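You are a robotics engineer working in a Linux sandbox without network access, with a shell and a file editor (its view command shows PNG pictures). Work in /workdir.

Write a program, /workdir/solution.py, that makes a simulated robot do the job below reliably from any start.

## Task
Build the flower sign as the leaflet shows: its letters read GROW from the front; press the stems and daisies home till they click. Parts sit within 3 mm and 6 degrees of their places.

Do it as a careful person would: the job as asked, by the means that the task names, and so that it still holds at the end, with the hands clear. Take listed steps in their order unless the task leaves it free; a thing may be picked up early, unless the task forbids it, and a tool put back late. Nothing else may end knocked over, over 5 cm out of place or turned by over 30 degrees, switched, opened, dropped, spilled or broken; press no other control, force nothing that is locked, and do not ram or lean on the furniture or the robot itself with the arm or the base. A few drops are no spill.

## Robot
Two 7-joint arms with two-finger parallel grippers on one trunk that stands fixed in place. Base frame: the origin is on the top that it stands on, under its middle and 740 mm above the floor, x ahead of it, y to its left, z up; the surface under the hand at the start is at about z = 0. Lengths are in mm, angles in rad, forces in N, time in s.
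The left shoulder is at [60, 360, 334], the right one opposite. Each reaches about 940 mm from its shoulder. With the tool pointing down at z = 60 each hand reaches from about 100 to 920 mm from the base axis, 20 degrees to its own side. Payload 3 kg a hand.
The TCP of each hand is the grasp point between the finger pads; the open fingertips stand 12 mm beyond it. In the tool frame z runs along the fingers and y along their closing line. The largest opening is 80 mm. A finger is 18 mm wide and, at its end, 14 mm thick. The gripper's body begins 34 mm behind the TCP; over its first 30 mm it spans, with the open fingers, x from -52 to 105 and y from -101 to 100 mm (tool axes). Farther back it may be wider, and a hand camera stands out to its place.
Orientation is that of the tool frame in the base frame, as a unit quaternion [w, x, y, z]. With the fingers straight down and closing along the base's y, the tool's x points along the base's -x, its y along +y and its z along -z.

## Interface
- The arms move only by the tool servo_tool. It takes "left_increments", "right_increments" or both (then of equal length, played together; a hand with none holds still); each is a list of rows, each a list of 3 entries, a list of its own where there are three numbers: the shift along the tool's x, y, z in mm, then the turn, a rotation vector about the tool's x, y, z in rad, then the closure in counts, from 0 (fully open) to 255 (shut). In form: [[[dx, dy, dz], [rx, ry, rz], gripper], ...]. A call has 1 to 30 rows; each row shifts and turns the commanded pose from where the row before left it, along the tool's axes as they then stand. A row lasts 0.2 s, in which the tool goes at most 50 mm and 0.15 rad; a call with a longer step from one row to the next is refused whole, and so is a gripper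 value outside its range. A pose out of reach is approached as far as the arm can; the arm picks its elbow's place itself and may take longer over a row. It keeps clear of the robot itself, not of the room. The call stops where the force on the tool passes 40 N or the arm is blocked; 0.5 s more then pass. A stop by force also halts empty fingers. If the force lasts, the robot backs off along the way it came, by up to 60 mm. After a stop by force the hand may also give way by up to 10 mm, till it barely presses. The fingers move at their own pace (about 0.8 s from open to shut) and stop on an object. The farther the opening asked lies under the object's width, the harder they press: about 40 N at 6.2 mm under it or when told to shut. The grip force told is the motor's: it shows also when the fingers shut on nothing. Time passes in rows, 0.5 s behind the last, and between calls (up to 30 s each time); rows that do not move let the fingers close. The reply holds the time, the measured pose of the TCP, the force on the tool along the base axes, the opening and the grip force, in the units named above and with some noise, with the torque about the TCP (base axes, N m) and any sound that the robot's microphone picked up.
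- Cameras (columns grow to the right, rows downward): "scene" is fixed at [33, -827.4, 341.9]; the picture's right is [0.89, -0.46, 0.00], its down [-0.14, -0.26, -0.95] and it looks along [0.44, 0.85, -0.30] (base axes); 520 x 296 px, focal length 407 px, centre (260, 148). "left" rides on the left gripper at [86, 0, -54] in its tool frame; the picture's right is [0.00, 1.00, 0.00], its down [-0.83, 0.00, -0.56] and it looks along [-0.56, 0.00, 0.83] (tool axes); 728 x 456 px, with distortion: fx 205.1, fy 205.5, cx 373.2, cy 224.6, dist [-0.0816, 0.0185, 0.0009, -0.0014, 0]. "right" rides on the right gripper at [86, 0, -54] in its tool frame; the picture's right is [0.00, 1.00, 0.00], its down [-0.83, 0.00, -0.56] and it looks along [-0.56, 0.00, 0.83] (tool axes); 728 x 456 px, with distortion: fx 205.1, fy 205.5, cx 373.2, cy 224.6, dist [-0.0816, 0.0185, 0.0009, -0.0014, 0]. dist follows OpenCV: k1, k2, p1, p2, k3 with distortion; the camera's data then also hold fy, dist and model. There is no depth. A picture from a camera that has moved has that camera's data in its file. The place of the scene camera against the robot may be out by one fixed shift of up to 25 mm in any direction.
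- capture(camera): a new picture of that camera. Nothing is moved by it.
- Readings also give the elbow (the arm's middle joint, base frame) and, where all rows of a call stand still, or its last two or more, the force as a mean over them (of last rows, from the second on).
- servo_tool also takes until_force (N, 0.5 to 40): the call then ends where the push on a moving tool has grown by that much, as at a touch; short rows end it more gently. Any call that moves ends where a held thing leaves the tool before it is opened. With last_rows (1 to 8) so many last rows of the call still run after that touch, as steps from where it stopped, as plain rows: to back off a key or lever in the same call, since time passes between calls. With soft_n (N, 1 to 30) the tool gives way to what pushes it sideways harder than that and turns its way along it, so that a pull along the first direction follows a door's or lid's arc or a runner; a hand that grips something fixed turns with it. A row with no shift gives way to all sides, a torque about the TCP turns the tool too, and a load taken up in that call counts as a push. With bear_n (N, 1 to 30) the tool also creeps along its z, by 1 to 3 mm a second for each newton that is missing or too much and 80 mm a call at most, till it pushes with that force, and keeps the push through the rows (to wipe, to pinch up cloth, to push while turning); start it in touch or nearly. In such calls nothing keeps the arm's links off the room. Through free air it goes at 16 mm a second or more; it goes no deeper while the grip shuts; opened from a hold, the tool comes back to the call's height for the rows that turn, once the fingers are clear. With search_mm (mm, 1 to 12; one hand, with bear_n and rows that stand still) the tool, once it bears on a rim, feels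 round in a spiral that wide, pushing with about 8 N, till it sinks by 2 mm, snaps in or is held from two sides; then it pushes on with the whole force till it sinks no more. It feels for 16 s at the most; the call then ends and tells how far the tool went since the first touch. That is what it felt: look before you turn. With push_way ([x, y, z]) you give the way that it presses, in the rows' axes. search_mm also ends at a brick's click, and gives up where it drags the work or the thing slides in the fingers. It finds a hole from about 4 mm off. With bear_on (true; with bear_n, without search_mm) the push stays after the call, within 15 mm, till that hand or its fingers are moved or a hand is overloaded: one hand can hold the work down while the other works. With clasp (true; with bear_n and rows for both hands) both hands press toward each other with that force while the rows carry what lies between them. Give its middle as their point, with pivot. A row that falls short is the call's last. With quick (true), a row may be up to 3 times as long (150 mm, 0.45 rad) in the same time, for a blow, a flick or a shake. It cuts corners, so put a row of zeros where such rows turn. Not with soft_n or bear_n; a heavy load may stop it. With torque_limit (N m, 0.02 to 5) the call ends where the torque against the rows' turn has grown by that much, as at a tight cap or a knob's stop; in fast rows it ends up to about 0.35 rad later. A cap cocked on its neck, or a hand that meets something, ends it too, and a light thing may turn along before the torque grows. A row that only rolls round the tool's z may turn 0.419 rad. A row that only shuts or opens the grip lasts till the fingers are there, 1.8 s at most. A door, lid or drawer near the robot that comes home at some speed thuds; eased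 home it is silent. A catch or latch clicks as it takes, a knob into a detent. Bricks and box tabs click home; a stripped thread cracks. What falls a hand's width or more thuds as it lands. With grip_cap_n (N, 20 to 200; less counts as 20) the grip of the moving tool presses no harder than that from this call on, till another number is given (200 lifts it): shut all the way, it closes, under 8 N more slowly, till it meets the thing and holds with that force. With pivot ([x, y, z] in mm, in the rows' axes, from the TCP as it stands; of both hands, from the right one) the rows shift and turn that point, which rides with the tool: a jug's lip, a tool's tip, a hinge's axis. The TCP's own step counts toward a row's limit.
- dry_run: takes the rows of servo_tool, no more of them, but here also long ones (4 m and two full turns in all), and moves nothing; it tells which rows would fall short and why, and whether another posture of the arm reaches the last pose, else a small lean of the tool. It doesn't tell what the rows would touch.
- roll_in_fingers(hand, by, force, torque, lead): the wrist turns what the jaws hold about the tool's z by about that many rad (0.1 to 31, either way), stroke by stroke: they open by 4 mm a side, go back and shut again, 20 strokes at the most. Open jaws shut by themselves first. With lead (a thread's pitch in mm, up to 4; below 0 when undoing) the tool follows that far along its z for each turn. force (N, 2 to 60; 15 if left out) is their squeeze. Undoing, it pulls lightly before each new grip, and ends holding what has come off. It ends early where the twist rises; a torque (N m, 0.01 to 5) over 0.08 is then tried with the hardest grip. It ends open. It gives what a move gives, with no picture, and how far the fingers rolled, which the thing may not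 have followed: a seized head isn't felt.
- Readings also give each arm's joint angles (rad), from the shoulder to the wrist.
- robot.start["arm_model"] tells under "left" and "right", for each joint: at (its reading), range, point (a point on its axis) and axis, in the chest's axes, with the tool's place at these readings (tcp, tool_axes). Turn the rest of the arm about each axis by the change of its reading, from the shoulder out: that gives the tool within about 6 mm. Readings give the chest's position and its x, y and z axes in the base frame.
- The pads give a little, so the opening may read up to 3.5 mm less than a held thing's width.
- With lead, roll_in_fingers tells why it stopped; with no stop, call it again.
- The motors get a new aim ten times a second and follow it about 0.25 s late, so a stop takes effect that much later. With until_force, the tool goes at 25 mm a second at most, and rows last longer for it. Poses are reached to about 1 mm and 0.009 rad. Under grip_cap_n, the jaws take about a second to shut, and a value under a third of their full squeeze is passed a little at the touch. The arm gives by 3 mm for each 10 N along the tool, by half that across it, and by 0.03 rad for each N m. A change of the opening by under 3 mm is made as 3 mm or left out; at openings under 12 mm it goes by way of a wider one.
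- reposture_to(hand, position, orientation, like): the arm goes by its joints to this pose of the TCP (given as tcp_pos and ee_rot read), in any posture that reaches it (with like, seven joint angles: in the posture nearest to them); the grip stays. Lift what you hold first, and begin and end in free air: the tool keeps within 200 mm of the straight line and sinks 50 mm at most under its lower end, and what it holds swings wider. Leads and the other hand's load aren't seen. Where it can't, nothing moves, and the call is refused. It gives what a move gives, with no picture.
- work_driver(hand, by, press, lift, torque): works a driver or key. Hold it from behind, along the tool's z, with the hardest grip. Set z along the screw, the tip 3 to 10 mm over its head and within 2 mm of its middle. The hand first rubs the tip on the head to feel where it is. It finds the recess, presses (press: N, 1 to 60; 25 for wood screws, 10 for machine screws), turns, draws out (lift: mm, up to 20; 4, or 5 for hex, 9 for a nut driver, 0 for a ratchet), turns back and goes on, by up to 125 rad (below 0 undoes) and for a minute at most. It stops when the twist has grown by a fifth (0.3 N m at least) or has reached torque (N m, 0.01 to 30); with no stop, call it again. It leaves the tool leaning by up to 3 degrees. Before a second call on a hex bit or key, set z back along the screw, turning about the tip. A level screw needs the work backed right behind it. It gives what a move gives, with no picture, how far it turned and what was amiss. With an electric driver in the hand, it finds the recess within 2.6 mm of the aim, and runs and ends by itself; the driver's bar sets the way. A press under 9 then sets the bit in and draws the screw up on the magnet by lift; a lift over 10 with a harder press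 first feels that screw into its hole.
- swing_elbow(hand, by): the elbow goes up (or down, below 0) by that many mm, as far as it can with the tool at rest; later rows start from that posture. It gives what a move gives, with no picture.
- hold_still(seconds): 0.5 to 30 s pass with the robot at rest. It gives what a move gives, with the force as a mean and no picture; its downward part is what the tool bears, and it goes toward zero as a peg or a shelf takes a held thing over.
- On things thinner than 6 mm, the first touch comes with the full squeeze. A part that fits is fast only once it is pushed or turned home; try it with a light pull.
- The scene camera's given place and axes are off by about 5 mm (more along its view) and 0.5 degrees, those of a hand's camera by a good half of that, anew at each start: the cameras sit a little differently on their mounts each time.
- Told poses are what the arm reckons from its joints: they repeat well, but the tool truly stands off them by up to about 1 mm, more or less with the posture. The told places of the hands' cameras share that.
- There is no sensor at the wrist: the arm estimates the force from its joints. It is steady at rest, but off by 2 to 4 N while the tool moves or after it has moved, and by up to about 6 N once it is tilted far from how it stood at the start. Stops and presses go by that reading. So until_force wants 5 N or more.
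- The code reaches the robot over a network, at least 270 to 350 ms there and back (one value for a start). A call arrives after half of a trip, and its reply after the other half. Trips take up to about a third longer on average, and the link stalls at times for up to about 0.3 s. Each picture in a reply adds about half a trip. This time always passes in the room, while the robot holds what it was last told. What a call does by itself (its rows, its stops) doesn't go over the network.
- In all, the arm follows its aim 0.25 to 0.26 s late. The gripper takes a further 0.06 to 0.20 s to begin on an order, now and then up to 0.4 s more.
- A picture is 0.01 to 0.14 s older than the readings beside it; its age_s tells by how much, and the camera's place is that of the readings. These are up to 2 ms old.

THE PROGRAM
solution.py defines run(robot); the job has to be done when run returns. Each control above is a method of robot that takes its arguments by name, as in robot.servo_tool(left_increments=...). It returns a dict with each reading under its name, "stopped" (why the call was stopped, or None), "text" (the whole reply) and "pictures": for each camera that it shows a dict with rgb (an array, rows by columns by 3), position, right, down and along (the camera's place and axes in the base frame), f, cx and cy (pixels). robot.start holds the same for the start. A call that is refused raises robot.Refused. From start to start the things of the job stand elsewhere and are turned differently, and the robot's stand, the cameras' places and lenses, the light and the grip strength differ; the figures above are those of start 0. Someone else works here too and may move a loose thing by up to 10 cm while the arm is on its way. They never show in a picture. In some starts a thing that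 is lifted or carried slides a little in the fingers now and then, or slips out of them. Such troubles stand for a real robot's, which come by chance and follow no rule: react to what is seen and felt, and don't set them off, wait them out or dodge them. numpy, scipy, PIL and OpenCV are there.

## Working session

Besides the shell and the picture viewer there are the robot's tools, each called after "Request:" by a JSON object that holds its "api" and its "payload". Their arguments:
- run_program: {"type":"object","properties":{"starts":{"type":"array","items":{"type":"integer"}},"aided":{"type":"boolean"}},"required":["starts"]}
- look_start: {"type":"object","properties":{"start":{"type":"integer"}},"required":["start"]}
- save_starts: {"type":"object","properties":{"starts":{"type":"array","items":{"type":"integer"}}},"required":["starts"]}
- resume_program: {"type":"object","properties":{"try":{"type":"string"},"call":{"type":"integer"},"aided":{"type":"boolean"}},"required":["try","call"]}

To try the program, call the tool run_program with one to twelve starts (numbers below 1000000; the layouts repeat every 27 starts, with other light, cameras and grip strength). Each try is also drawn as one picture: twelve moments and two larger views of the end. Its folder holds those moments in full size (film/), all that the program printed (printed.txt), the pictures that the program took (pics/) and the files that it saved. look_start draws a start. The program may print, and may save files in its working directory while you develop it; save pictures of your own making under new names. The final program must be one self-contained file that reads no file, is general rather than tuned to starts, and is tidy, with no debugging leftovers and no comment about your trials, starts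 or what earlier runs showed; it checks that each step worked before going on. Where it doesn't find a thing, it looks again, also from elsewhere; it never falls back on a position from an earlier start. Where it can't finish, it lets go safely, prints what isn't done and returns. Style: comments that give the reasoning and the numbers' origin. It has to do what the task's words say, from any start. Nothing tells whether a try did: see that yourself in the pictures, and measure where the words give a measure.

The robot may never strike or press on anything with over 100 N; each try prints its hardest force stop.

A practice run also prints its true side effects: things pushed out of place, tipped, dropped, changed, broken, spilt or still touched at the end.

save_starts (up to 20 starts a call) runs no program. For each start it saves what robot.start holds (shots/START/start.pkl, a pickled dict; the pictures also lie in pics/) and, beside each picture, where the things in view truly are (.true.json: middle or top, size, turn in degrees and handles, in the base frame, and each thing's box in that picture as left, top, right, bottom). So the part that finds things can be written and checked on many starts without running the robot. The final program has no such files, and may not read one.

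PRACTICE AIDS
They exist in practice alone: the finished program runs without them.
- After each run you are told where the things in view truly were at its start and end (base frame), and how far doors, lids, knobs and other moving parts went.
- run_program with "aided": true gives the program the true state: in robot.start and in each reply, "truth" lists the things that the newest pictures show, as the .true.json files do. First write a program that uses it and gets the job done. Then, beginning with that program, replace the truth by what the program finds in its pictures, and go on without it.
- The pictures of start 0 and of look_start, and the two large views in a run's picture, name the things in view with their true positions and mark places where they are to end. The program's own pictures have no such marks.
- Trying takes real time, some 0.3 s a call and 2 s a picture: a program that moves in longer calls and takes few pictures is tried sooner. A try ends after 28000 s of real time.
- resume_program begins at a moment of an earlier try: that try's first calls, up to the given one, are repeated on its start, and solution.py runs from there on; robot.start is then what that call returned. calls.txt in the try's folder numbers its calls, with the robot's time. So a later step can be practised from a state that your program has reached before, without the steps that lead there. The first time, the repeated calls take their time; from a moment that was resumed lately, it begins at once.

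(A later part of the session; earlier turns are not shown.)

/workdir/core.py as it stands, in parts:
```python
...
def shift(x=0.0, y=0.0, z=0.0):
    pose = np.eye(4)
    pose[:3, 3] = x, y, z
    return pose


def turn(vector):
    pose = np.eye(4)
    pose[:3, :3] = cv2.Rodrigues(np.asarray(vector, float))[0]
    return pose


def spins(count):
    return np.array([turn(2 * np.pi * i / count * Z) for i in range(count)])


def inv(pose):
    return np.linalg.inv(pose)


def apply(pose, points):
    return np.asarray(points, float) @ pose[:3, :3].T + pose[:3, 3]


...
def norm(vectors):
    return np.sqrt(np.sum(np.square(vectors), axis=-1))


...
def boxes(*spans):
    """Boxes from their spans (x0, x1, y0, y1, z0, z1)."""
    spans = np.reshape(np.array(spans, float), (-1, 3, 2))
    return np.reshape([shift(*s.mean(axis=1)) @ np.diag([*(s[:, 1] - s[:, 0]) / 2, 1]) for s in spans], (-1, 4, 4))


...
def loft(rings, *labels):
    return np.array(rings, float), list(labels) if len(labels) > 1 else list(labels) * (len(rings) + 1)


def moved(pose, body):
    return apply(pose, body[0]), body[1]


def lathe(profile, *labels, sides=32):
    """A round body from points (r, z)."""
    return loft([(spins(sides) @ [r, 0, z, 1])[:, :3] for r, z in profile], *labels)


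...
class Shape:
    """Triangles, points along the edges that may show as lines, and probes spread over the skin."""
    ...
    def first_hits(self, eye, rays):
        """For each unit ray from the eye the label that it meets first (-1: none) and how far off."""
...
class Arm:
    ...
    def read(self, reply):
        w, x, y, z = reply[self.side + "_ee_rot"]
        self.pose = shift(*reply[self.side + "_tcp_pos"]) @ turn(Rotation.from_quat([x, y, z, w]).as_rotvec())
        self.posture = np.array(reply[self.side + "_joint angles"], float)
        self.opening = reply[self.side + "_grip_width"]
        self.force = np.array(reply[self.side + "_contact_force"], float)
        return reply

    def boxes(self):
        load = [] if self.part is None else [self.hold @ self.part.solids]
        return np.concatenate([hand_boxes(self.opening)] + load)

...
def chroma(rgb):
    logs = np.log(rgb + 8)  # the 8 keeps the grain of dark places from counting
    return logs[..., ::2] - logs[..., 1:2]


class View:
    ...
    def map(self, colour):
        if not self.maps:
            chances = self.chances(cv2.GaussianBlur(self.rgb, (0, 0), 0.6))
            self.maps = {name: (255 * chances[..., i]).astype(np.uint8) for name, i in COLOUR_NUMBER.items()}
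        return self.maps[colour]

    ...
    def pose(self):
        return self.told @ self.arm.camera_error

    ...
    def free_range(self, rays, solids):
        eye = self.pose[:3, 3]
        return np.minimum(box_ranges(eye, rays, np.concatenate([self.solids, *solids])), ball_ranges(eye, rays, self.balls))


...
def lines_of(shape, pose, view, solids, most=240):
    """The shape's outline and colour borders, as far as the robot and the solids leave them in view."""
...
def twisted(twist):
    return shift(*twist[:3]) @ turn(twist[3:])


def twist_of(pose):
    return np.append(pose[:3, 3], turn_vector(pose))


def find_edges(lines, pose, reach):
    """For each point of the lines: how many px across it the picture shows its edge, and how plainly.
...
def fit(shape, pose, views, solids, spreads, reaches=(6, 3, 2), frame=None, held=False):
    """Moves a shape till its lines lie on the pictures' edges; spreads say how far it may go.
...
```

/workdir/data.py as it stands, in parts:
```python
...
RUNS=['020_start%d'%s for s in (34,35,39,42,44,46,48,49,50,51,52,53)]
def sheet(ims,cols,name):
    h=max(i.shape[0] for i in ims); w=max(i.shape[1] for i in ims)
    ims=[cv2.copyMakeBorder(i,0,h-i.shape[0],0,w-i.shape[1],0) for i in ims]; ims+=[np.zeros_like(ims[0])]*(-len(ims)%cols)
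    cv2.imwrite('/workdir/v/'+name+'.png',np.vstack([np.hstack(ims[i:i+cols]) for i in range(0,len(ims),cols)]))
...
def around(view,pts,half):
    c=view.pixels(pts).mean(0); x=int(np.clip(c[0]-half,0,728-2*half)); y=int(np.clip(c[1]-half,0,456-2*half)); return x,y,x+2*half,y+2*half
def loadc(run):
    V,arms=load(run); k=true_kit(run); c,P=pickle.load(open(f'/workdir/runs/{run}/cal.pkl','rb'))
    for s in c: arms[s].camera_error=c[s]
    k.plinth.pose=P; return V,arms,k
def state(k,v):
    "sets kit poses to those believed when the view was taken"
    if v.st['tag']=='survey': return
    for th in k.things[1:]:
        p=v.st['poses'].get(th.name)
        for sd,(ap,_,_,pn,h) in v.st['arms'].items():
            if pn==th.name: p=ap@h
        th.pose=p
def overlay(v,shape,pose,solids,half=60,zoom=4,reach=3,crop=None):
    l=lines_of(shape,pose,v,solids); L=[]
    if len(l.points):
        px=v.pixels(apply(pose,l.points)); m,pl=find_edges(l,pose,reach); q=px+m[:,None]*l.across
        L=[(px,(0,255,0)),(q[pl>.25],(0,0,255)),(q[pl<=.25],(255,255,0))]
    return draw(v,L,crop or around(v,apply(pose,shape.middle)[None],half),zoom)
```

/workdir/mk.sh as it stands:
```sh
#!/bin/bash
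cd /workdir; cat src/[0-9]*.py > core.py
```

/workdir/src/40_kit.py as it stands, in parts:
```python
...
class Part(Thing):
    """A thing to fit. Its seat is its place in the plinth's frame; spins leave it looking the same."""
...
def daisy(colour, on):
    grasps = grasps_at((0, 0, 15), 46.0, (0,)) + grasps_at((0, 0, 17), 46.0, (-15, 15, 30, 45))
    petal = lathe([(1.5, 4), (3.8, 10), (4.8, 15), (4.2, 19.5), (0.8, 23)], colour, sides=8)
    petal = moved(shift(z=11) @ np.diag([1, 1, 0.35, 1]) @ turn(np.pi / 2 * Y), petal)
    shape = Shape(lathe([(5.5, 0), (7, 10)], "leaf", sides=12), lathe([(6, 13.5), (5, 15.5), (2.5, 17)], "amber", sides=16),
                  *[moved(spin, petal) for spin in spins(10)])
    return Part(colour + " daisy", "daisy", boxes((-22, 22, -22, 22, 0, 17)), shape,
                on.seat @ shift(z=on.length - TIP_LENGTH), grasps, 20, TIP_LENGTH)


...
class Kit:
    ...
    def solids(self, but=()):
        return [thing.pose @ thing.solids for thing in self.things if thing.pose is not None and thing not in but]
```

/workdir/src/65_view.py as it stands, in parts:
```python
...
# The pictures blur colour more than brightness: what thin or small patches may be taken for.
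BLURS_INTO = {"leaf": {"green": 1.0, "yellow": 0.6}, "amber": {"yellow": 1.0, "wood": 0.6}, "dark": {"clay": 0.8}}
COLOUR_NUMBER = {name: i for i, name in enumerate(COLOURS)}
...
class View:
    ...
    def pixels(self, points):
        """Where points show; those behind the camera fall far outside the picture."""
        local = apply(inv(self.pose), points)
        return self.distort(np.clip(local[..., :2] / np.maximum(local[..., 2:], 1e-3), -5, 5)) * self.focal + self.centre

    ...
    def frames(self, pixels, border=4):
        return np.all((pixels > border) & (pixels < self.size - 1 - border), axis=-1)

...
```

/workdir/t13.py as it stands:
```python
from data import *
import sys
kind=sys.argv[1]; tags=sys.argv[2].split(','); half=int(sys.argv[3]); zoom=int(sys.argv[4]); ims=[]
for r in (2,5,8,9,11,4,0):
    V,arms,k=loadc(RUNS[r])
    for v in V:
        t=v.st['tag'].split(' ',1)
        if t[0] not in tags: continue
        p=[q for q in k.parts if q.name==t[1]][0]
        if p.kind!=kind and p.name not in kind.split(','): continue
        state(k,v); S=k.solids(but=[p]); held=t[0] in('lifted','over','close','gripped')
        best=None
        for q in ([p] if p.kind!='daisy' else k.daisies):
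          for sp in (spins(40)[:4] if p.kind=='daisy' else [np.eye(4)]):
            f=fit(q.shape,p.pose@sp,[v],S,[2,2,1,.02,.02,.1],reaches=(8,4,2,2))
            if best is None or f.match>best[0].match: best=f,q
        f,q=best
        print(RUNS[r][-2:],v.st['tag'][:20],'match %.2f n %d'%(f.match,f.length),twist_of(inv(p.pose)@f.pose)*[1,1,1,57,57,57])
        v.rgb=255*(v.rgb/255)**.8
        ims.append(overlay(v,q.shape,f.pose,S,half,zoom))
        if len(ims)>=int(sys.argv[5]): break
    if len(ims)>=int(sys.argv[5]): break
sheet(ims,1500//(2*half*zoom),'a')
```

View /workdir/v/a.png

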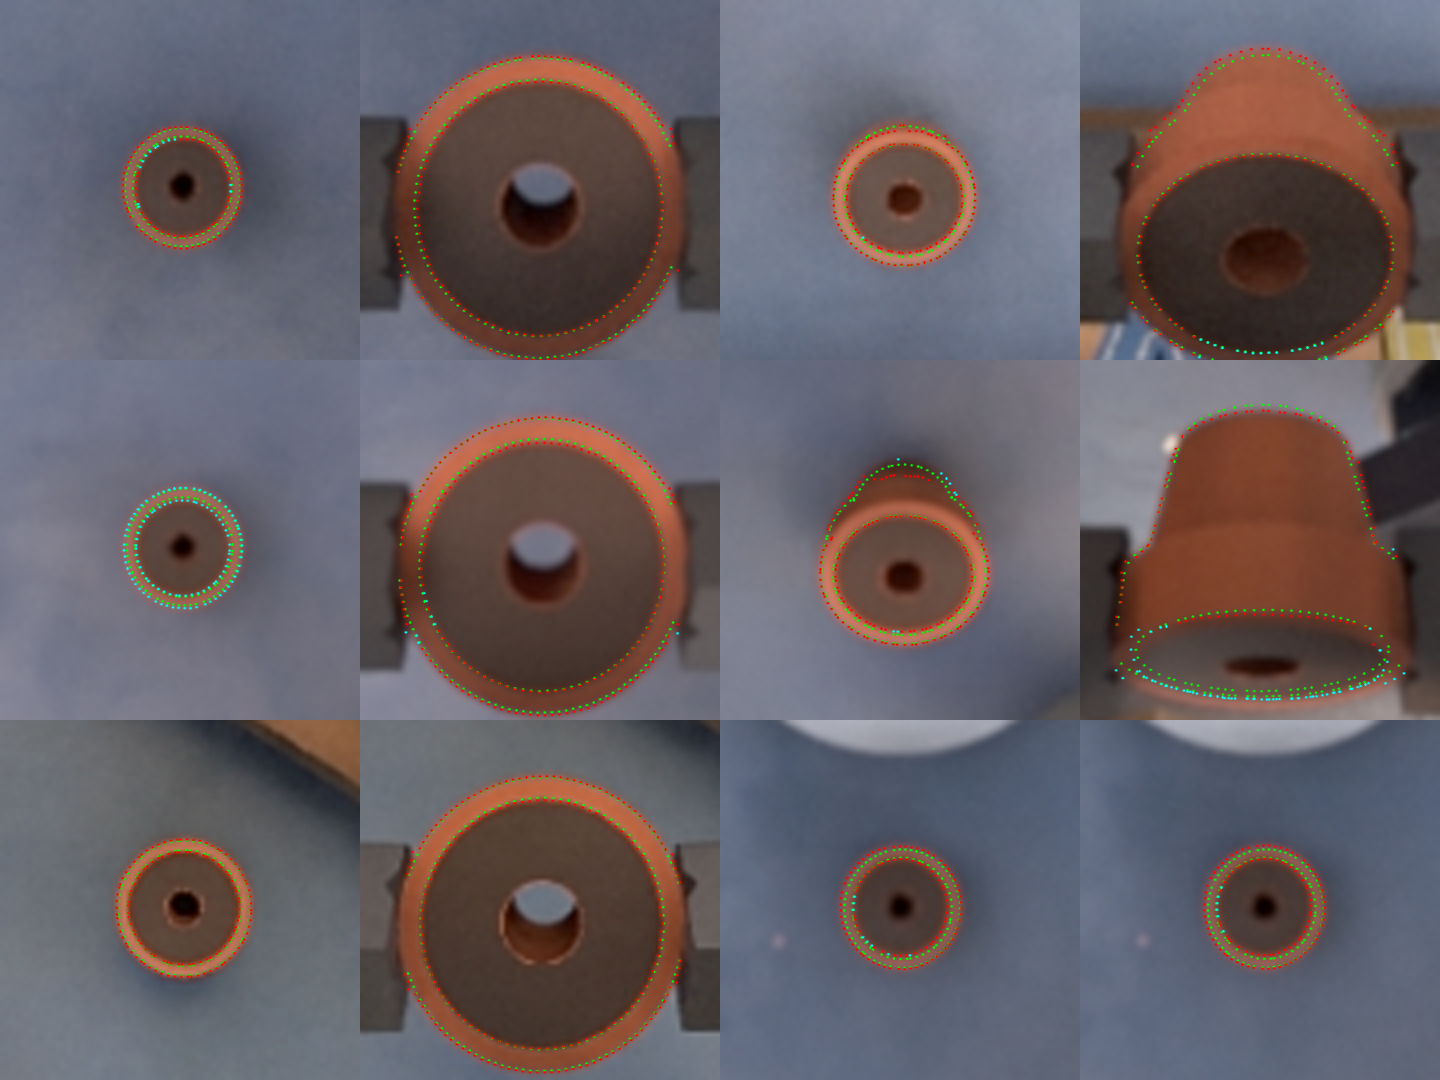

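```bash
cd /workdir; OMP_NUM_THREADS=1 python3 t13.py daisy pick,lifted 60 4 9
```

```text
39 pick white daisy match 0.55 n 113 [-1.13 -0.05  0.96  0.05  0.38 35.22]
39 lifted white daisy match 0.29 n 103 [-0.63  0.15  0.77  0.01  0.04 -0.49]
39 pick purple daisy match 0.35 n 109 [-0.1   1.37  1.12  0.9  -0.11  0.58]
39 lifted purple daisy match 0.20 n 111 [ 0.1   1.2   0.25 -0.37 -0.4  34.13]
46 pick purple daisy match 0.42 n 109 [ 0.59  1.6   0.79  0.46  0.23 -0.17]
46 lifted purple daisy match 0.20 n 106 [ 0.56  1.26  0.51 -0.02  0.2   3.03]
50 pick white daisy match 0.50 n 110 [ 0.31 -0.77  1.08 -0.96  0.5  35.11]
50 lifted white daisy match 0.16 n 113 [ 0.62 -1.91  0.36  0.51  0.1   0.45]
50 pick purple daisy match 0.26 n 114 [-2.48 -0.08  1.2   0.25 -0.18 -0.85]
```

View /workdir/v/a.png

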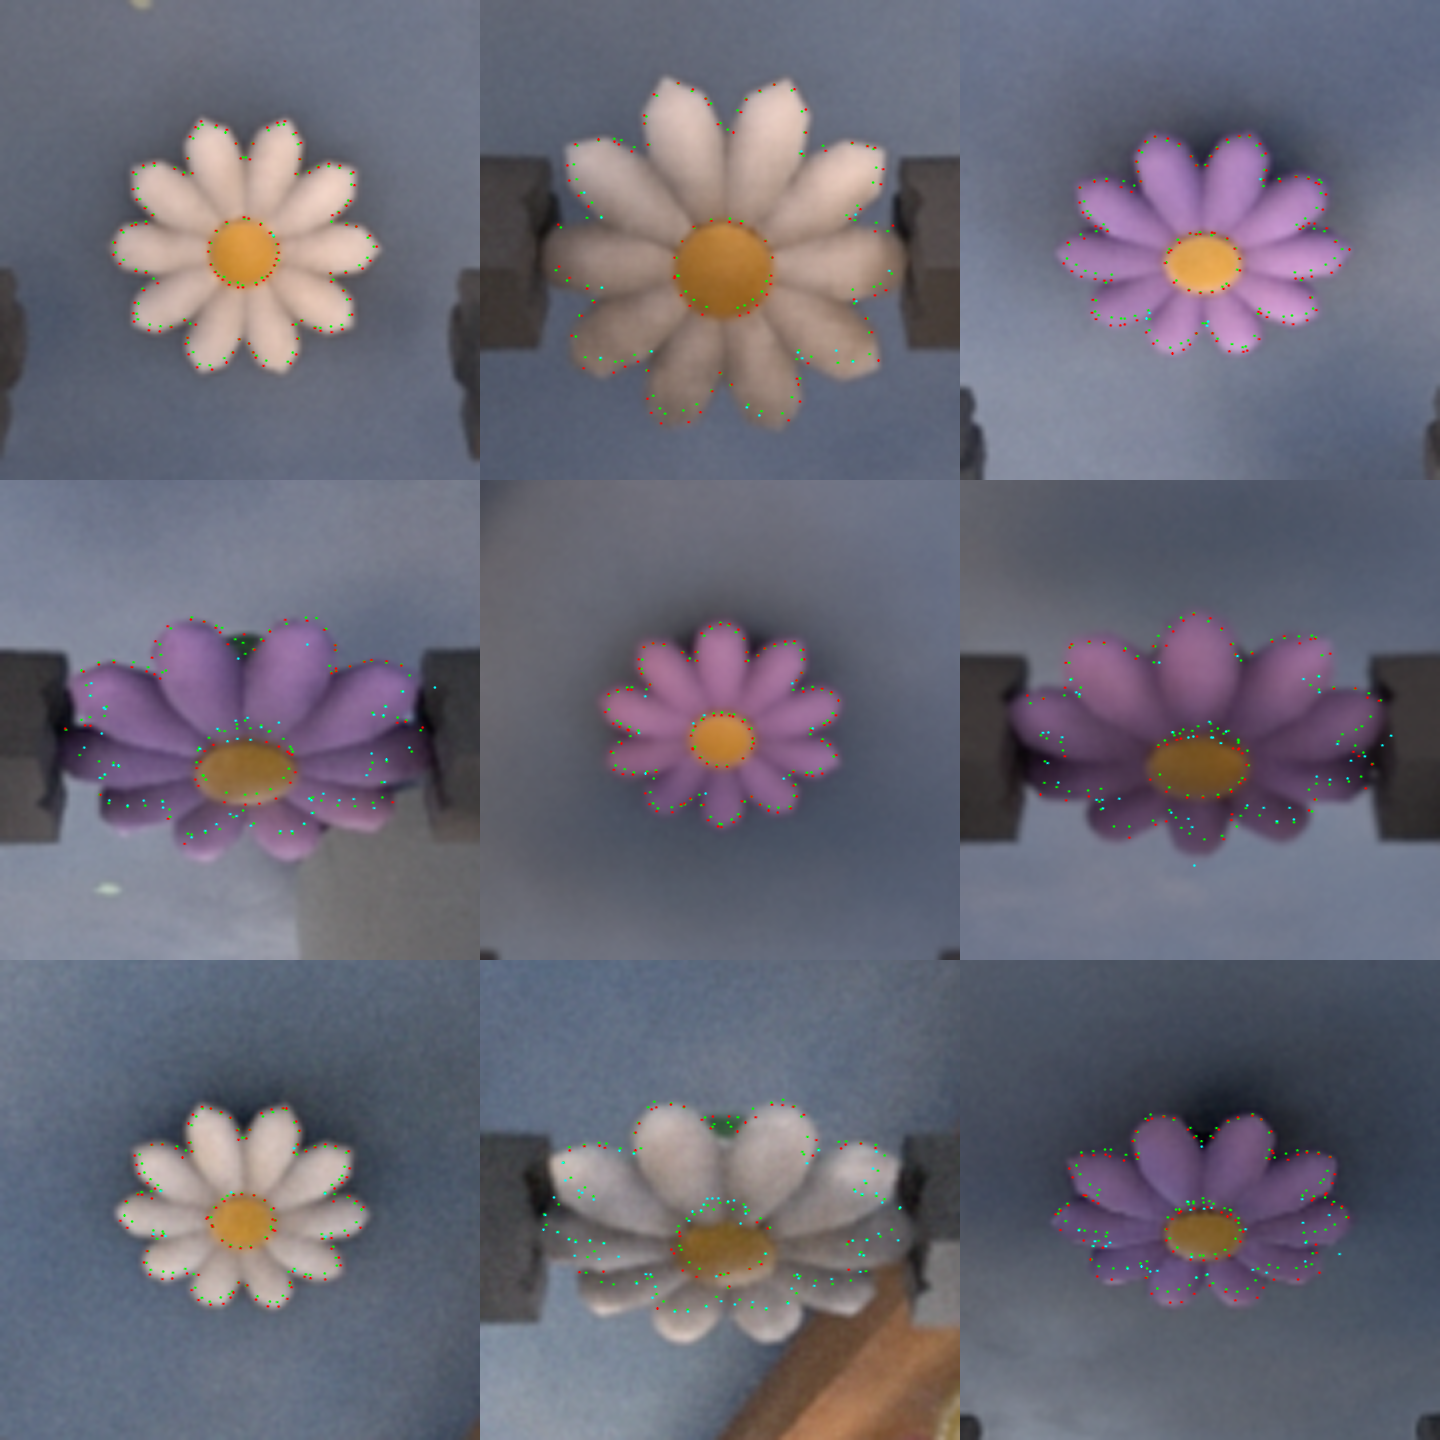

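```bash
cd /workdir; cat > t14.py <<'E'
from data import *
def make(p,colour):
    z0,slope,th,w0,w1,w2,w3,tip,cr,cz,ch,b0,b1,bh=p
    petal=lathe([(w0,3),(w1,10),(w2,15),(w3,tip-3.5),(.8,tip)],colour,sides=8)
    petal=moved(shift(z=z0)@turn(-slope*Y)@np.diag([1,1,th,1])@turn(np.pi/2*Y),petal)
    return Shape(lathe([(b0,0),(b1,bh)],'leaf',sides=12),lathe([(.8*cr,cz-1.5),(cr,cz),(.85*cr,cz+.55*ch),(.45*cr,cz+ch)],'amber',sides=16),*[moved(s,petal) for s in spins(10)])
p=np.array([9,.25,.45,1.5,3.8,4.6,3.8,23.5,6,13,2.5,5,7,9]); step=np.array([.7,.04,.08,.5,.3,.3,.3,.4,.3,.5,.5,.5,.7,1.])
D=[]
for r in (2,5,8,9,11,4,0,7):
    V,arms,k=loadc(RUNS[r])
    for v in V:
        t=v.st['tag'].split(' ',1)
        if t[0] not in('pick','lifted') or 'daisy' not in t[1]: continue
        q=[q for q in k.parts if q.name==t[1]][0]; state(k,v)
        sh=make(p,'purple'); fs=[fit(sh,q.pose@sp,[v],[],[2,2,.1,.002,.002,.1],reaches=(8,4,2)) for sp in spins(40)[:4]]; f=max(fs,key=lambda f:f.match)
        x0,y0,x1,y1=around(v,apply(f.pose,[[0,0,10]]),52); g=np.stack(np.meshgrid(np.arange(x0,x1,1),np.arange(y0,y1,1)),-1).reshape(-1,2)
        if v.map('purple')[y0:y1,x0:x1].mean()<25: continue
        g=g[np.random.default_rng(0).permutation(len(g))[:5000]]
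        rays=v.rays(g); ok=v.free_range(rays,[])>norm(f.pose[:3,3]-v.pose[:3,3])+20; g,rays=g[ok],rays[ok]
        rgb=v.rgb[g[:,1],g[:,0]]; c=chroma(rgb)-v.cast
        pur=np.clip((c[:,0]+c[:,1]-.3)/.15,-1,1); amb=np.clip((-c[:,1]-.2)/.2,-1,1)*(c[:,0]>0)-(c[:,0]<=0); 
        lf=np.clip((-c[:,0]-c[:,1]-.2)/.1,-1,1)
        pur=np.where(amb>-1,np.minimum(pur,-amb),pur)
        D.append([v,f.pose,rays,np.stack([amb,lf,pur,0*pur],1)]); print(RUNS[r],t,f.match)
def sc(sh,d,pose=None):
    v,P,rays,M=d; P=P if pose is None else pose
    l,_=sh.first_hits(apply(inv(P),v.pose[:3,3]),rays@P[:3,:3]); return M[np.arange(len(l)),l].sum()
def tot(p): sh=make(p,'purple'); return sum(sc(sh,d) for d in D)
for it in range(6):
    best=tot(p)
    for i in range(len(p)):
        for sg in(1,-1):
            moved_=False
            while True:
                q=p.copy(); q[i]+=sg*step[i]; s=tot(q)
                if s<=best: break
                p,best,moved_=q,s,True
            if moved_: break
    sh=make(p,'purple')
    for d in D:
        b=sc(sh,d)
        for ax,st in((0,.3),(1,.3),(5,.02)):
            for sg in(1,-1):
                while True:
                    t=np.zeros(6); t[ax]=sg*st; P=d[1]@twisted(t); s=sc(sh,d,P)
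                    if s<=b: break
                    d[1],b=P,s
    print(best,p,flush=True); step*=.75
sheet([overlay(d[0],sh,d[1],[],60,4) for d in D[:9]],3,'a')
E
time OMP_NUM_THREADS=1 python3 t14.py
```

```text
020_start39 ['pick', 'purple daisy'] 0.30276423491823534
020_start39 ['lifted', 'purple daisy'] 0.22819161981773156
020_start46 ['pick', 'purple daisy'] 0.34907303233452125
020_start46 ['lifted', 'purple daisy'] 0.2210441714710377
020_start50 ['pick', 'purple daisy'] 0.21356431311195234
020_start50 ['lifted', 'purple daisy'] 0.22046368539628658
020_start51 ['pick', 'purple daisy'] 0.2588246338807991
020_start51 ['lifted', 'purple daisy'] 0.163278136704312
020_start53 ['pick', 'purple daisy'] 0.41899190405043546
020_start53 ['lifted', 'purple daisy'] 0.23651293249336647
020_start44 ['pick', 'purple daisy'] 0.4531161356844336
020_start34 ['pick', 'purple daisy'] 0.33644501617620043
020_start34 ['lifted', 'purple daisy'] 0.2540305635548405
14497.963 [ 9.    0.21  1.49  2.5   3.8   4.6   3.8  23.9   8.4  13.    3.    4.    7.    9.  ]
15795.215 [ 9.    0.21  1.49  3.25  3.8   4.38  3.57 24.2   8.85 13.    3.    4.    7.    9.  ]
15970.333 [ 9.    0.21  1.49  3.25  3.8   4.54  3.41 24.43  8.85 13.    3.    6.25  7.    9.  ]
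16000.911 [ 9.    0.21  1.49  3.25  3.8   4.54  3.41 24.43  8.85 13.    3.    6.67  7.    9.  ]
16000.911 [ 9.    0.21  1.49  3.25  3.8   4.54  3.41 24.43  8.85 13.    3.    6.67  7.    9.  ]
16001.911 [ 9.    0.21  1.49  3.25  3.8   4.54  3.41 24.43  8.85 13.    3.    6.55  7.    9.  ]
real	0m32.815s
user	0m31.594s
sys	0m0.592s
```

View /workdir/v/a.png

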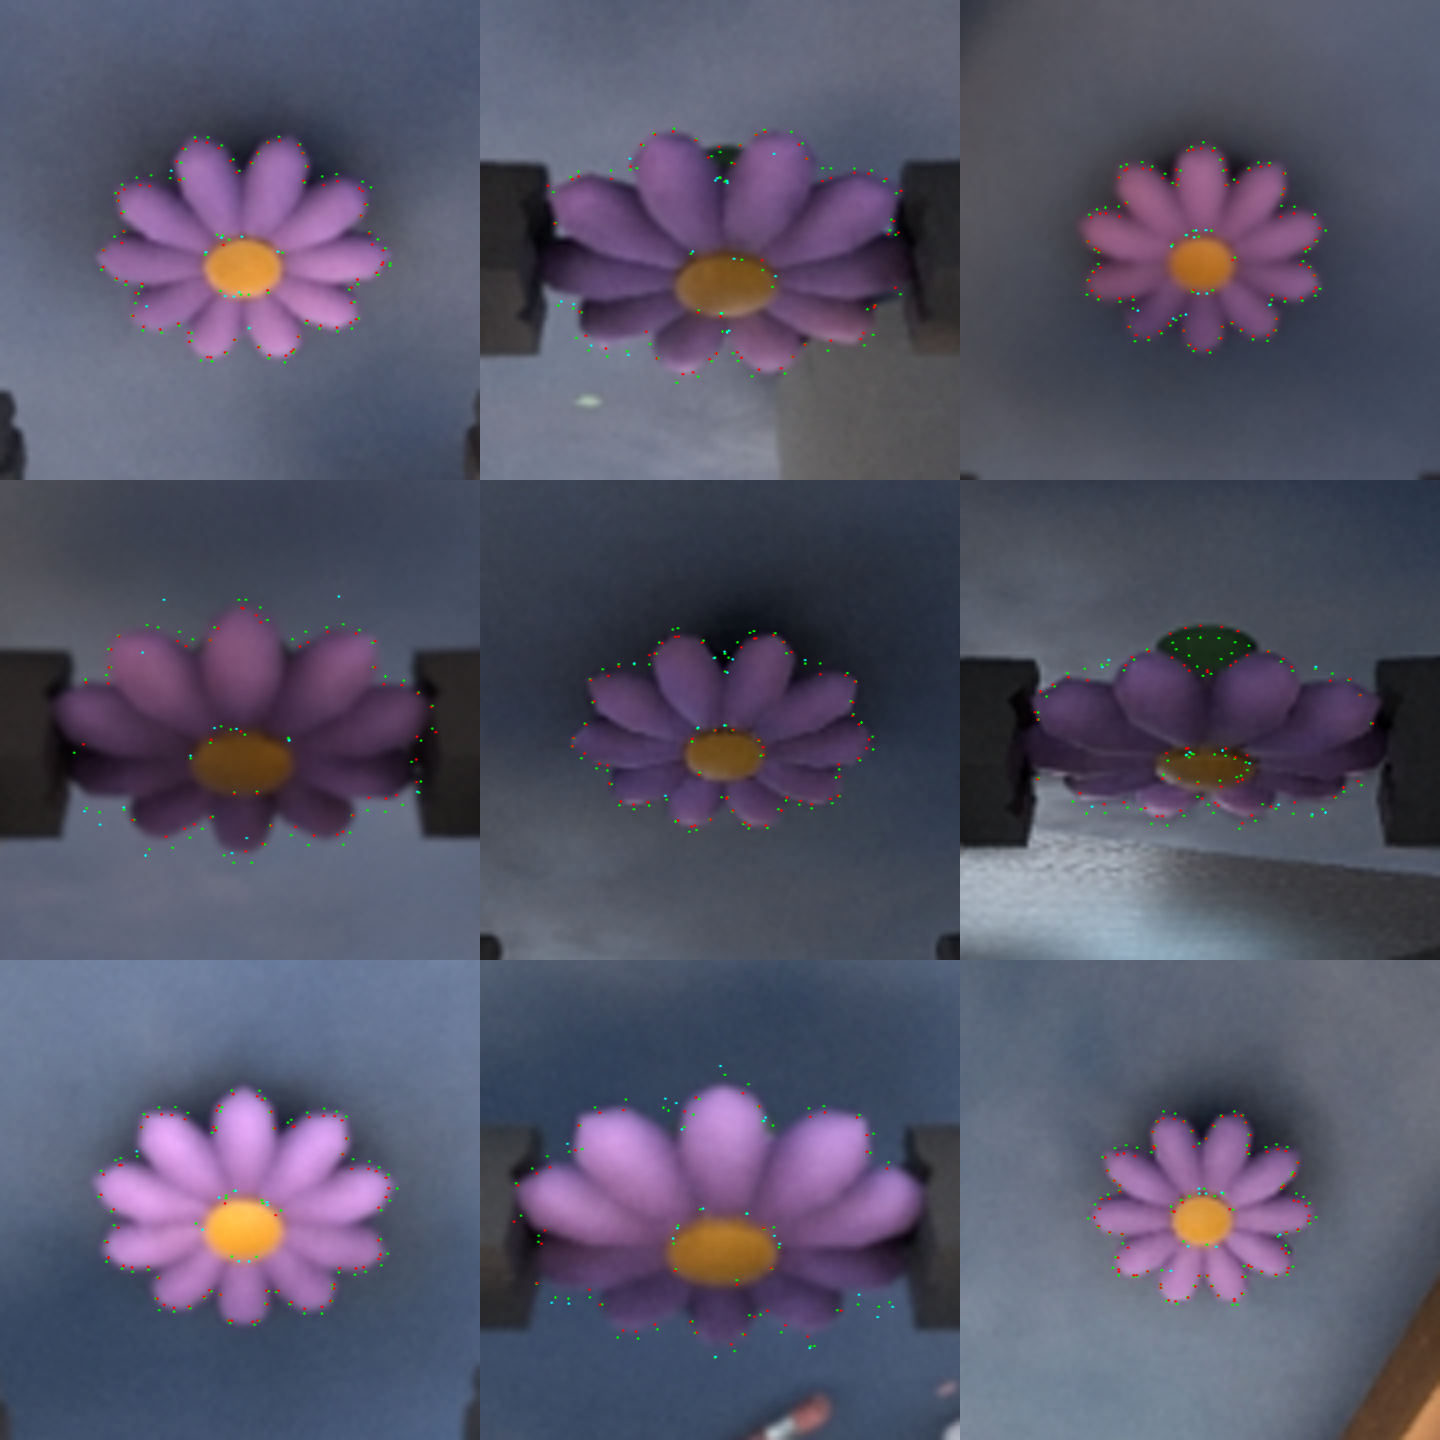

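```bash
cd /workdir; cat > t14.py <<'E'
from data import *
def make(p,colour):
    za,zb,zc,th,w1,w2,w3,tip,cr,cz,ch,b0=p
    rs=np.array([4,10,15,tip-3.5,tip]); ws=[1.8,w1,w2,w3,.9]; zs=np.polyval(np.polyfit([5,14,23],[za,zb,zc],2),rs)
    a=np.arange(8)*np.pi/4
    petal=loft([np.column_stack([0*a+r,w*np.cos(a),z+th*w*np.sin(a)]) for r,w,z in zip(rs,ws,zs)],colour)
    return Shape(lathe([(b0,0),(b0,9)],'leaf',sides=12),lathe([(cr,cz),(.8*cr,cz+.6*ch),(.4*cr,cz+ch)],'amber',sides=16),*[moved(s,petal) for s in spins(10)])
D=[]
for r in (2,5,8,9,11,4,0,7):
    V,arms,k=loadc(RUNS[r])
    for v in V:
        t=v.st['tag'].split(' ',1)
        if t[0] not in('pick','lifted') or 'daisy' not in t[1]: continue
        q=[q for q in k.parts if q.name==t[1]][0]; state(k,v)
        x0,y0,x1,y1=around(v,apply(q.pose,[[0,0,10]]),40)
        col='purple' if v.map('purple')[y0:y1,x0:x1].mean()>25 else 'white'; v.maps={}
        sh=make([11,12,13,.45,3.8,4.6,3.8,23,6,13.5,2.5,6],col); fs=[fit(sh,q.pose@sp,[v],[],[2,2,.1,.002,.002,.1],reaches=(8,4,2)) for sp in spins(40)[:4]]; f=max(fs,key=lambda f:f.match)
        D.append([v,f.pose,col])
def ev(p,keep=False):
    S={c:make(p,c) for c in('white','purple')}; s=0
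    for d in D:
        f=fit(S[d[2]],d[1],[d[0]],[],[1,1,.1,.002,.002,.05],reaches=(4,),held=True)
        l=lines_of(S[d[2]],f.pose,d[0],[]); m,pl=find_edges(l,f.pose,4); s+=(pl/(1+(m/1.5)**2)).mean()
        if keep: d[1]=f.pose
    return s/len(D)
import sys
p=np.array(eval(sys.argv[1]),float); step=np.array([1,1,1,.15,.4,.4,.4,.4,.3,.7,.7,.7])
for it in range(4):
    ev(p,True); best=ev(p)
    for i in list(range(len(p)))+[[0,1,2,9]]:
        for sg in(1,-1):
            mv=False
            while True:
                q=p.copy(); q[i]+=sg*step[i]; s=ev(q)
                if s<=best: break
                p,best,mv=q,s,True
            if mv: break
    print(len(D),'%.3f'%best,list(np.round(p,2)),flush=True); step*=.7
sheet([overlay(d[0],make(p,d[2]),d[1],[],60,4) for d in D[1:18:2]],3,'a')
E
time OMP_NUM_THREADS=1 python3 t14.py "[11,13,14,.45,3.8,4.6,3.8,23,6,13.5,2.5,6.5]" | sed 's/np.float64//g'
```

```text
24 0.423 [(13.0), (15.0), (14.0), (0.75), (4.6), (4.6), (3.8), (23.4), (6.3), (12.1), (2.5), (3.7)]
24 0.454 [(13.7), (14.3), (14.0), (0.96), (4.6), (4.6), (3.8), (23.4), (6.3), (12.59), (2.5), (3.7)]
24 0.473 [(13.7), (14.3), (14.49), (0.89), (4.99), (4.99), (3.8), (23.4), (6.3), (12.59), (2.5), (3.36)]
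24 0.473 [(13.7), (14.3), (14.49), (0.89), (4.85), (4.99), (3.8), (23.4), (6.3), (12.59), (2.5), (3.36)]
real	0m40.542s
user	0m39.143s
sys	0m0.647s
```

View /workdir/v/a.png

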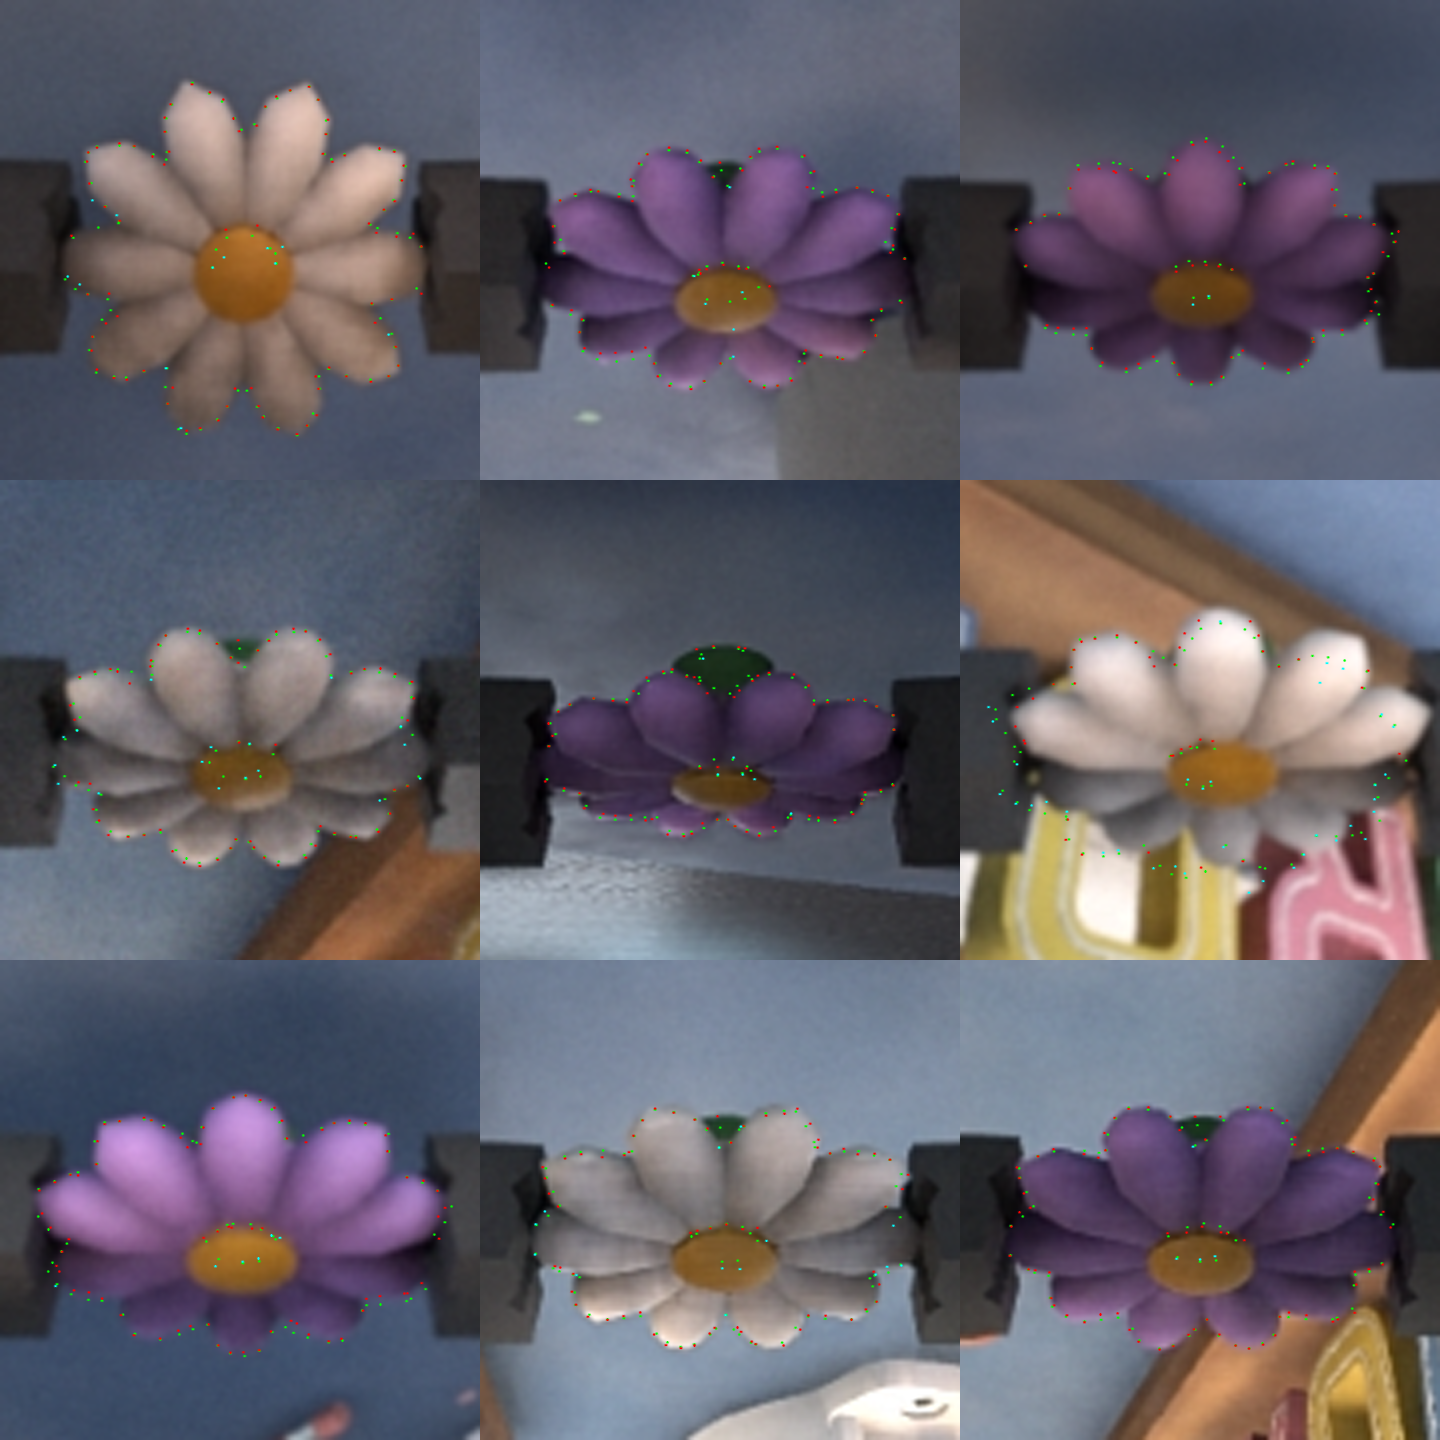

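```bash
cd /workdir; sed -i 's/for i in list(range(len(p)))+\[\[0,1,2,9\]\]:/for i in [0,1,2,3,4,8,9,10]:/; s/for it in range(4):/for it in range(3):/; s/step=np.array(\[1,1,1,.15,.4,.4,.4,.4,.3,.7,.7,.7\])/step=np.array([.5,.4,.4,.08,.3,.4,.4,.4,.3,.4,.5,.7])/' t14.py; time OMP_NUM_THREADS=1 python3 t14.py "[13.7,14.3,14.5,.85,4.2,4.9,3.8,23.4,6.1,16.3,2,6.5]" | sed 's/np.float64//g'
```

```text
24 0.464 [(14.7), (13.9), (13.7), (0.93), (3.9), (4.9), (3.8), (23.4), (6.1), (16.3), (2.0), (6.5)]
24 0.470 [(14.7), (14.18), (13.7), (0.93), (3.9), (4.9), (3.8), (23.4), (6.1), (16.58), (2.0), (6.5)]
24 0.473 [(14.7), (14.18), (13.7), (0.89), (3.9), (4.9), (3.8), (23.4), (6.1), (16.58), (2.0), (6.5)]
real	0m19.743s
user	0m18.903s
sys	0m0.606s
```

View /workdir/v/a.png

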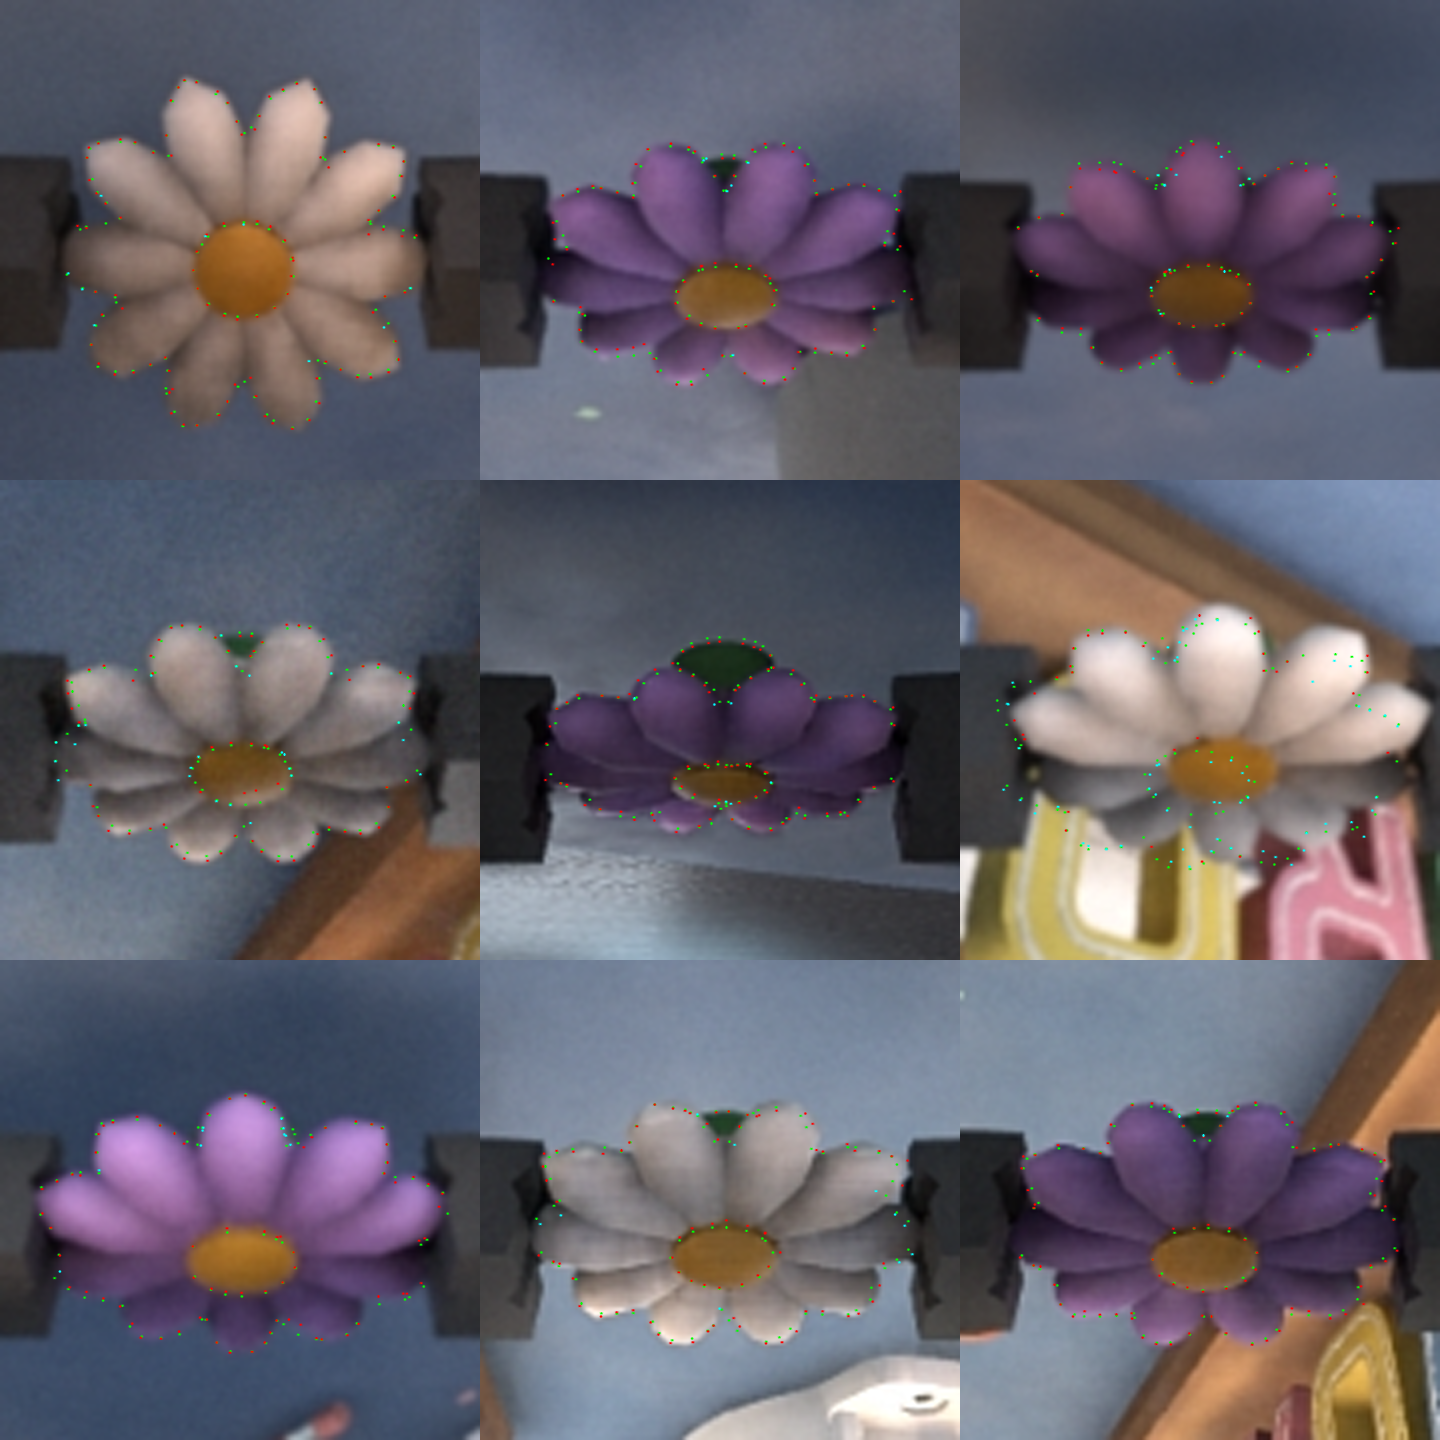

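```bash
cd /workdir; python3 - <<'E'
s=open('src/40_kit.py').read()
a=s.index('    petal = lathe('); b=s.index('    return Part(colour + " daisy"')
s=s[:a]+'''    petal = lathe([(1.8, 4), (3.9, 10), (4.9, 15), (3.8, 19.9), (0.9, 23.4)], colour, sides=8)
    petal = moved(shift(z=14.1) @ np.diag([1, 1, 0.9, 1]) @ turn(np.pi / 2 * Y), petal)
    shape = Shape(lathe([(6.3, 0), (6.3, 11)], "leaf", sides=12), lathe([(6.1, 16.6), (4.9, 17.8), (2.4, 18.6)], "amber", sides=16),
                  *[moved(spin, petal) for spin in spins(10)])
'''+s[b:]
s=s.replace('boxes((-22, 22, -22, 22, 0, 17))','boxes((-22, 22, -22, 22, 0, 18.5))')
open('src/40_kit.py','w').write(s)
s=open('src/65_view.py').read()
s=s.replace('"dark": {"clay": 0.8}}','"clay": {"dark": 0.4, "pink": 0.3}}')
open('src/65_view.py','w').write(s)
E
./mk.sh; cat > t15.py <<'E'
from data import *
# letters standing on the plinth, seen from the side
ims=[]
for nm in 'GROW':
  c=[]
  for r in (2,5,8,9,11):
    V,arms,k=loadc(RUNS[r])
    for v in V[30:]:
        if not v.st['tag'].startswith(('done','pick','over')): continue
        state(k,v); p=k.letters['GROW'.index(nm)]
        if p.pose is None or abs(p.pose[2,3]-28)>1: continue
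        e=apply(inv(p.pose),v.pose[:3,3])-[0,0,38]; l=lines_of(p.shape,p.pose,v,k.solids(but=[p]))
        if len(l.points)>150 and v.frames(v.pixels(apply(p.pose,[[0,0,38]])),60)[0]: c.append((abs(e[1])/norm(e)**2,np.sign(e[1]),v,p.pose,k.solids(but=[p]),p))
  for sg in(1,-1):
    cc=[x for x in c if x[1]==sg]
    if not cc: continue
    _,_,v,P,S,p=max(cc,key=lambda x:x[0]); f=fit(p.shape,P,[v],S,[1,1,.5,.01,.01,.01]); print(nm,sg,f.match,twist_of(inv(P)@f.pose))
    ims.append(overlay(v,p.shape,f.pose,S,60,3))
sheet(ims,4,'a')
E
OMP_NUM_THREADS=1 python3 t15.py
```

```text
Traceback (most recent call last):
  File "/workdir/t15.py", line 19, in <module>
    sheet(ims,4,'a')
    ~~~~~^^^^^^^^^^^
  File "/workdir/data.py", line 9, in sheet
    h=max(i.shape[0] for i in ims); w=max(i.shape[1] for i in ims)
ValueError: max() iterable argument is empty
```

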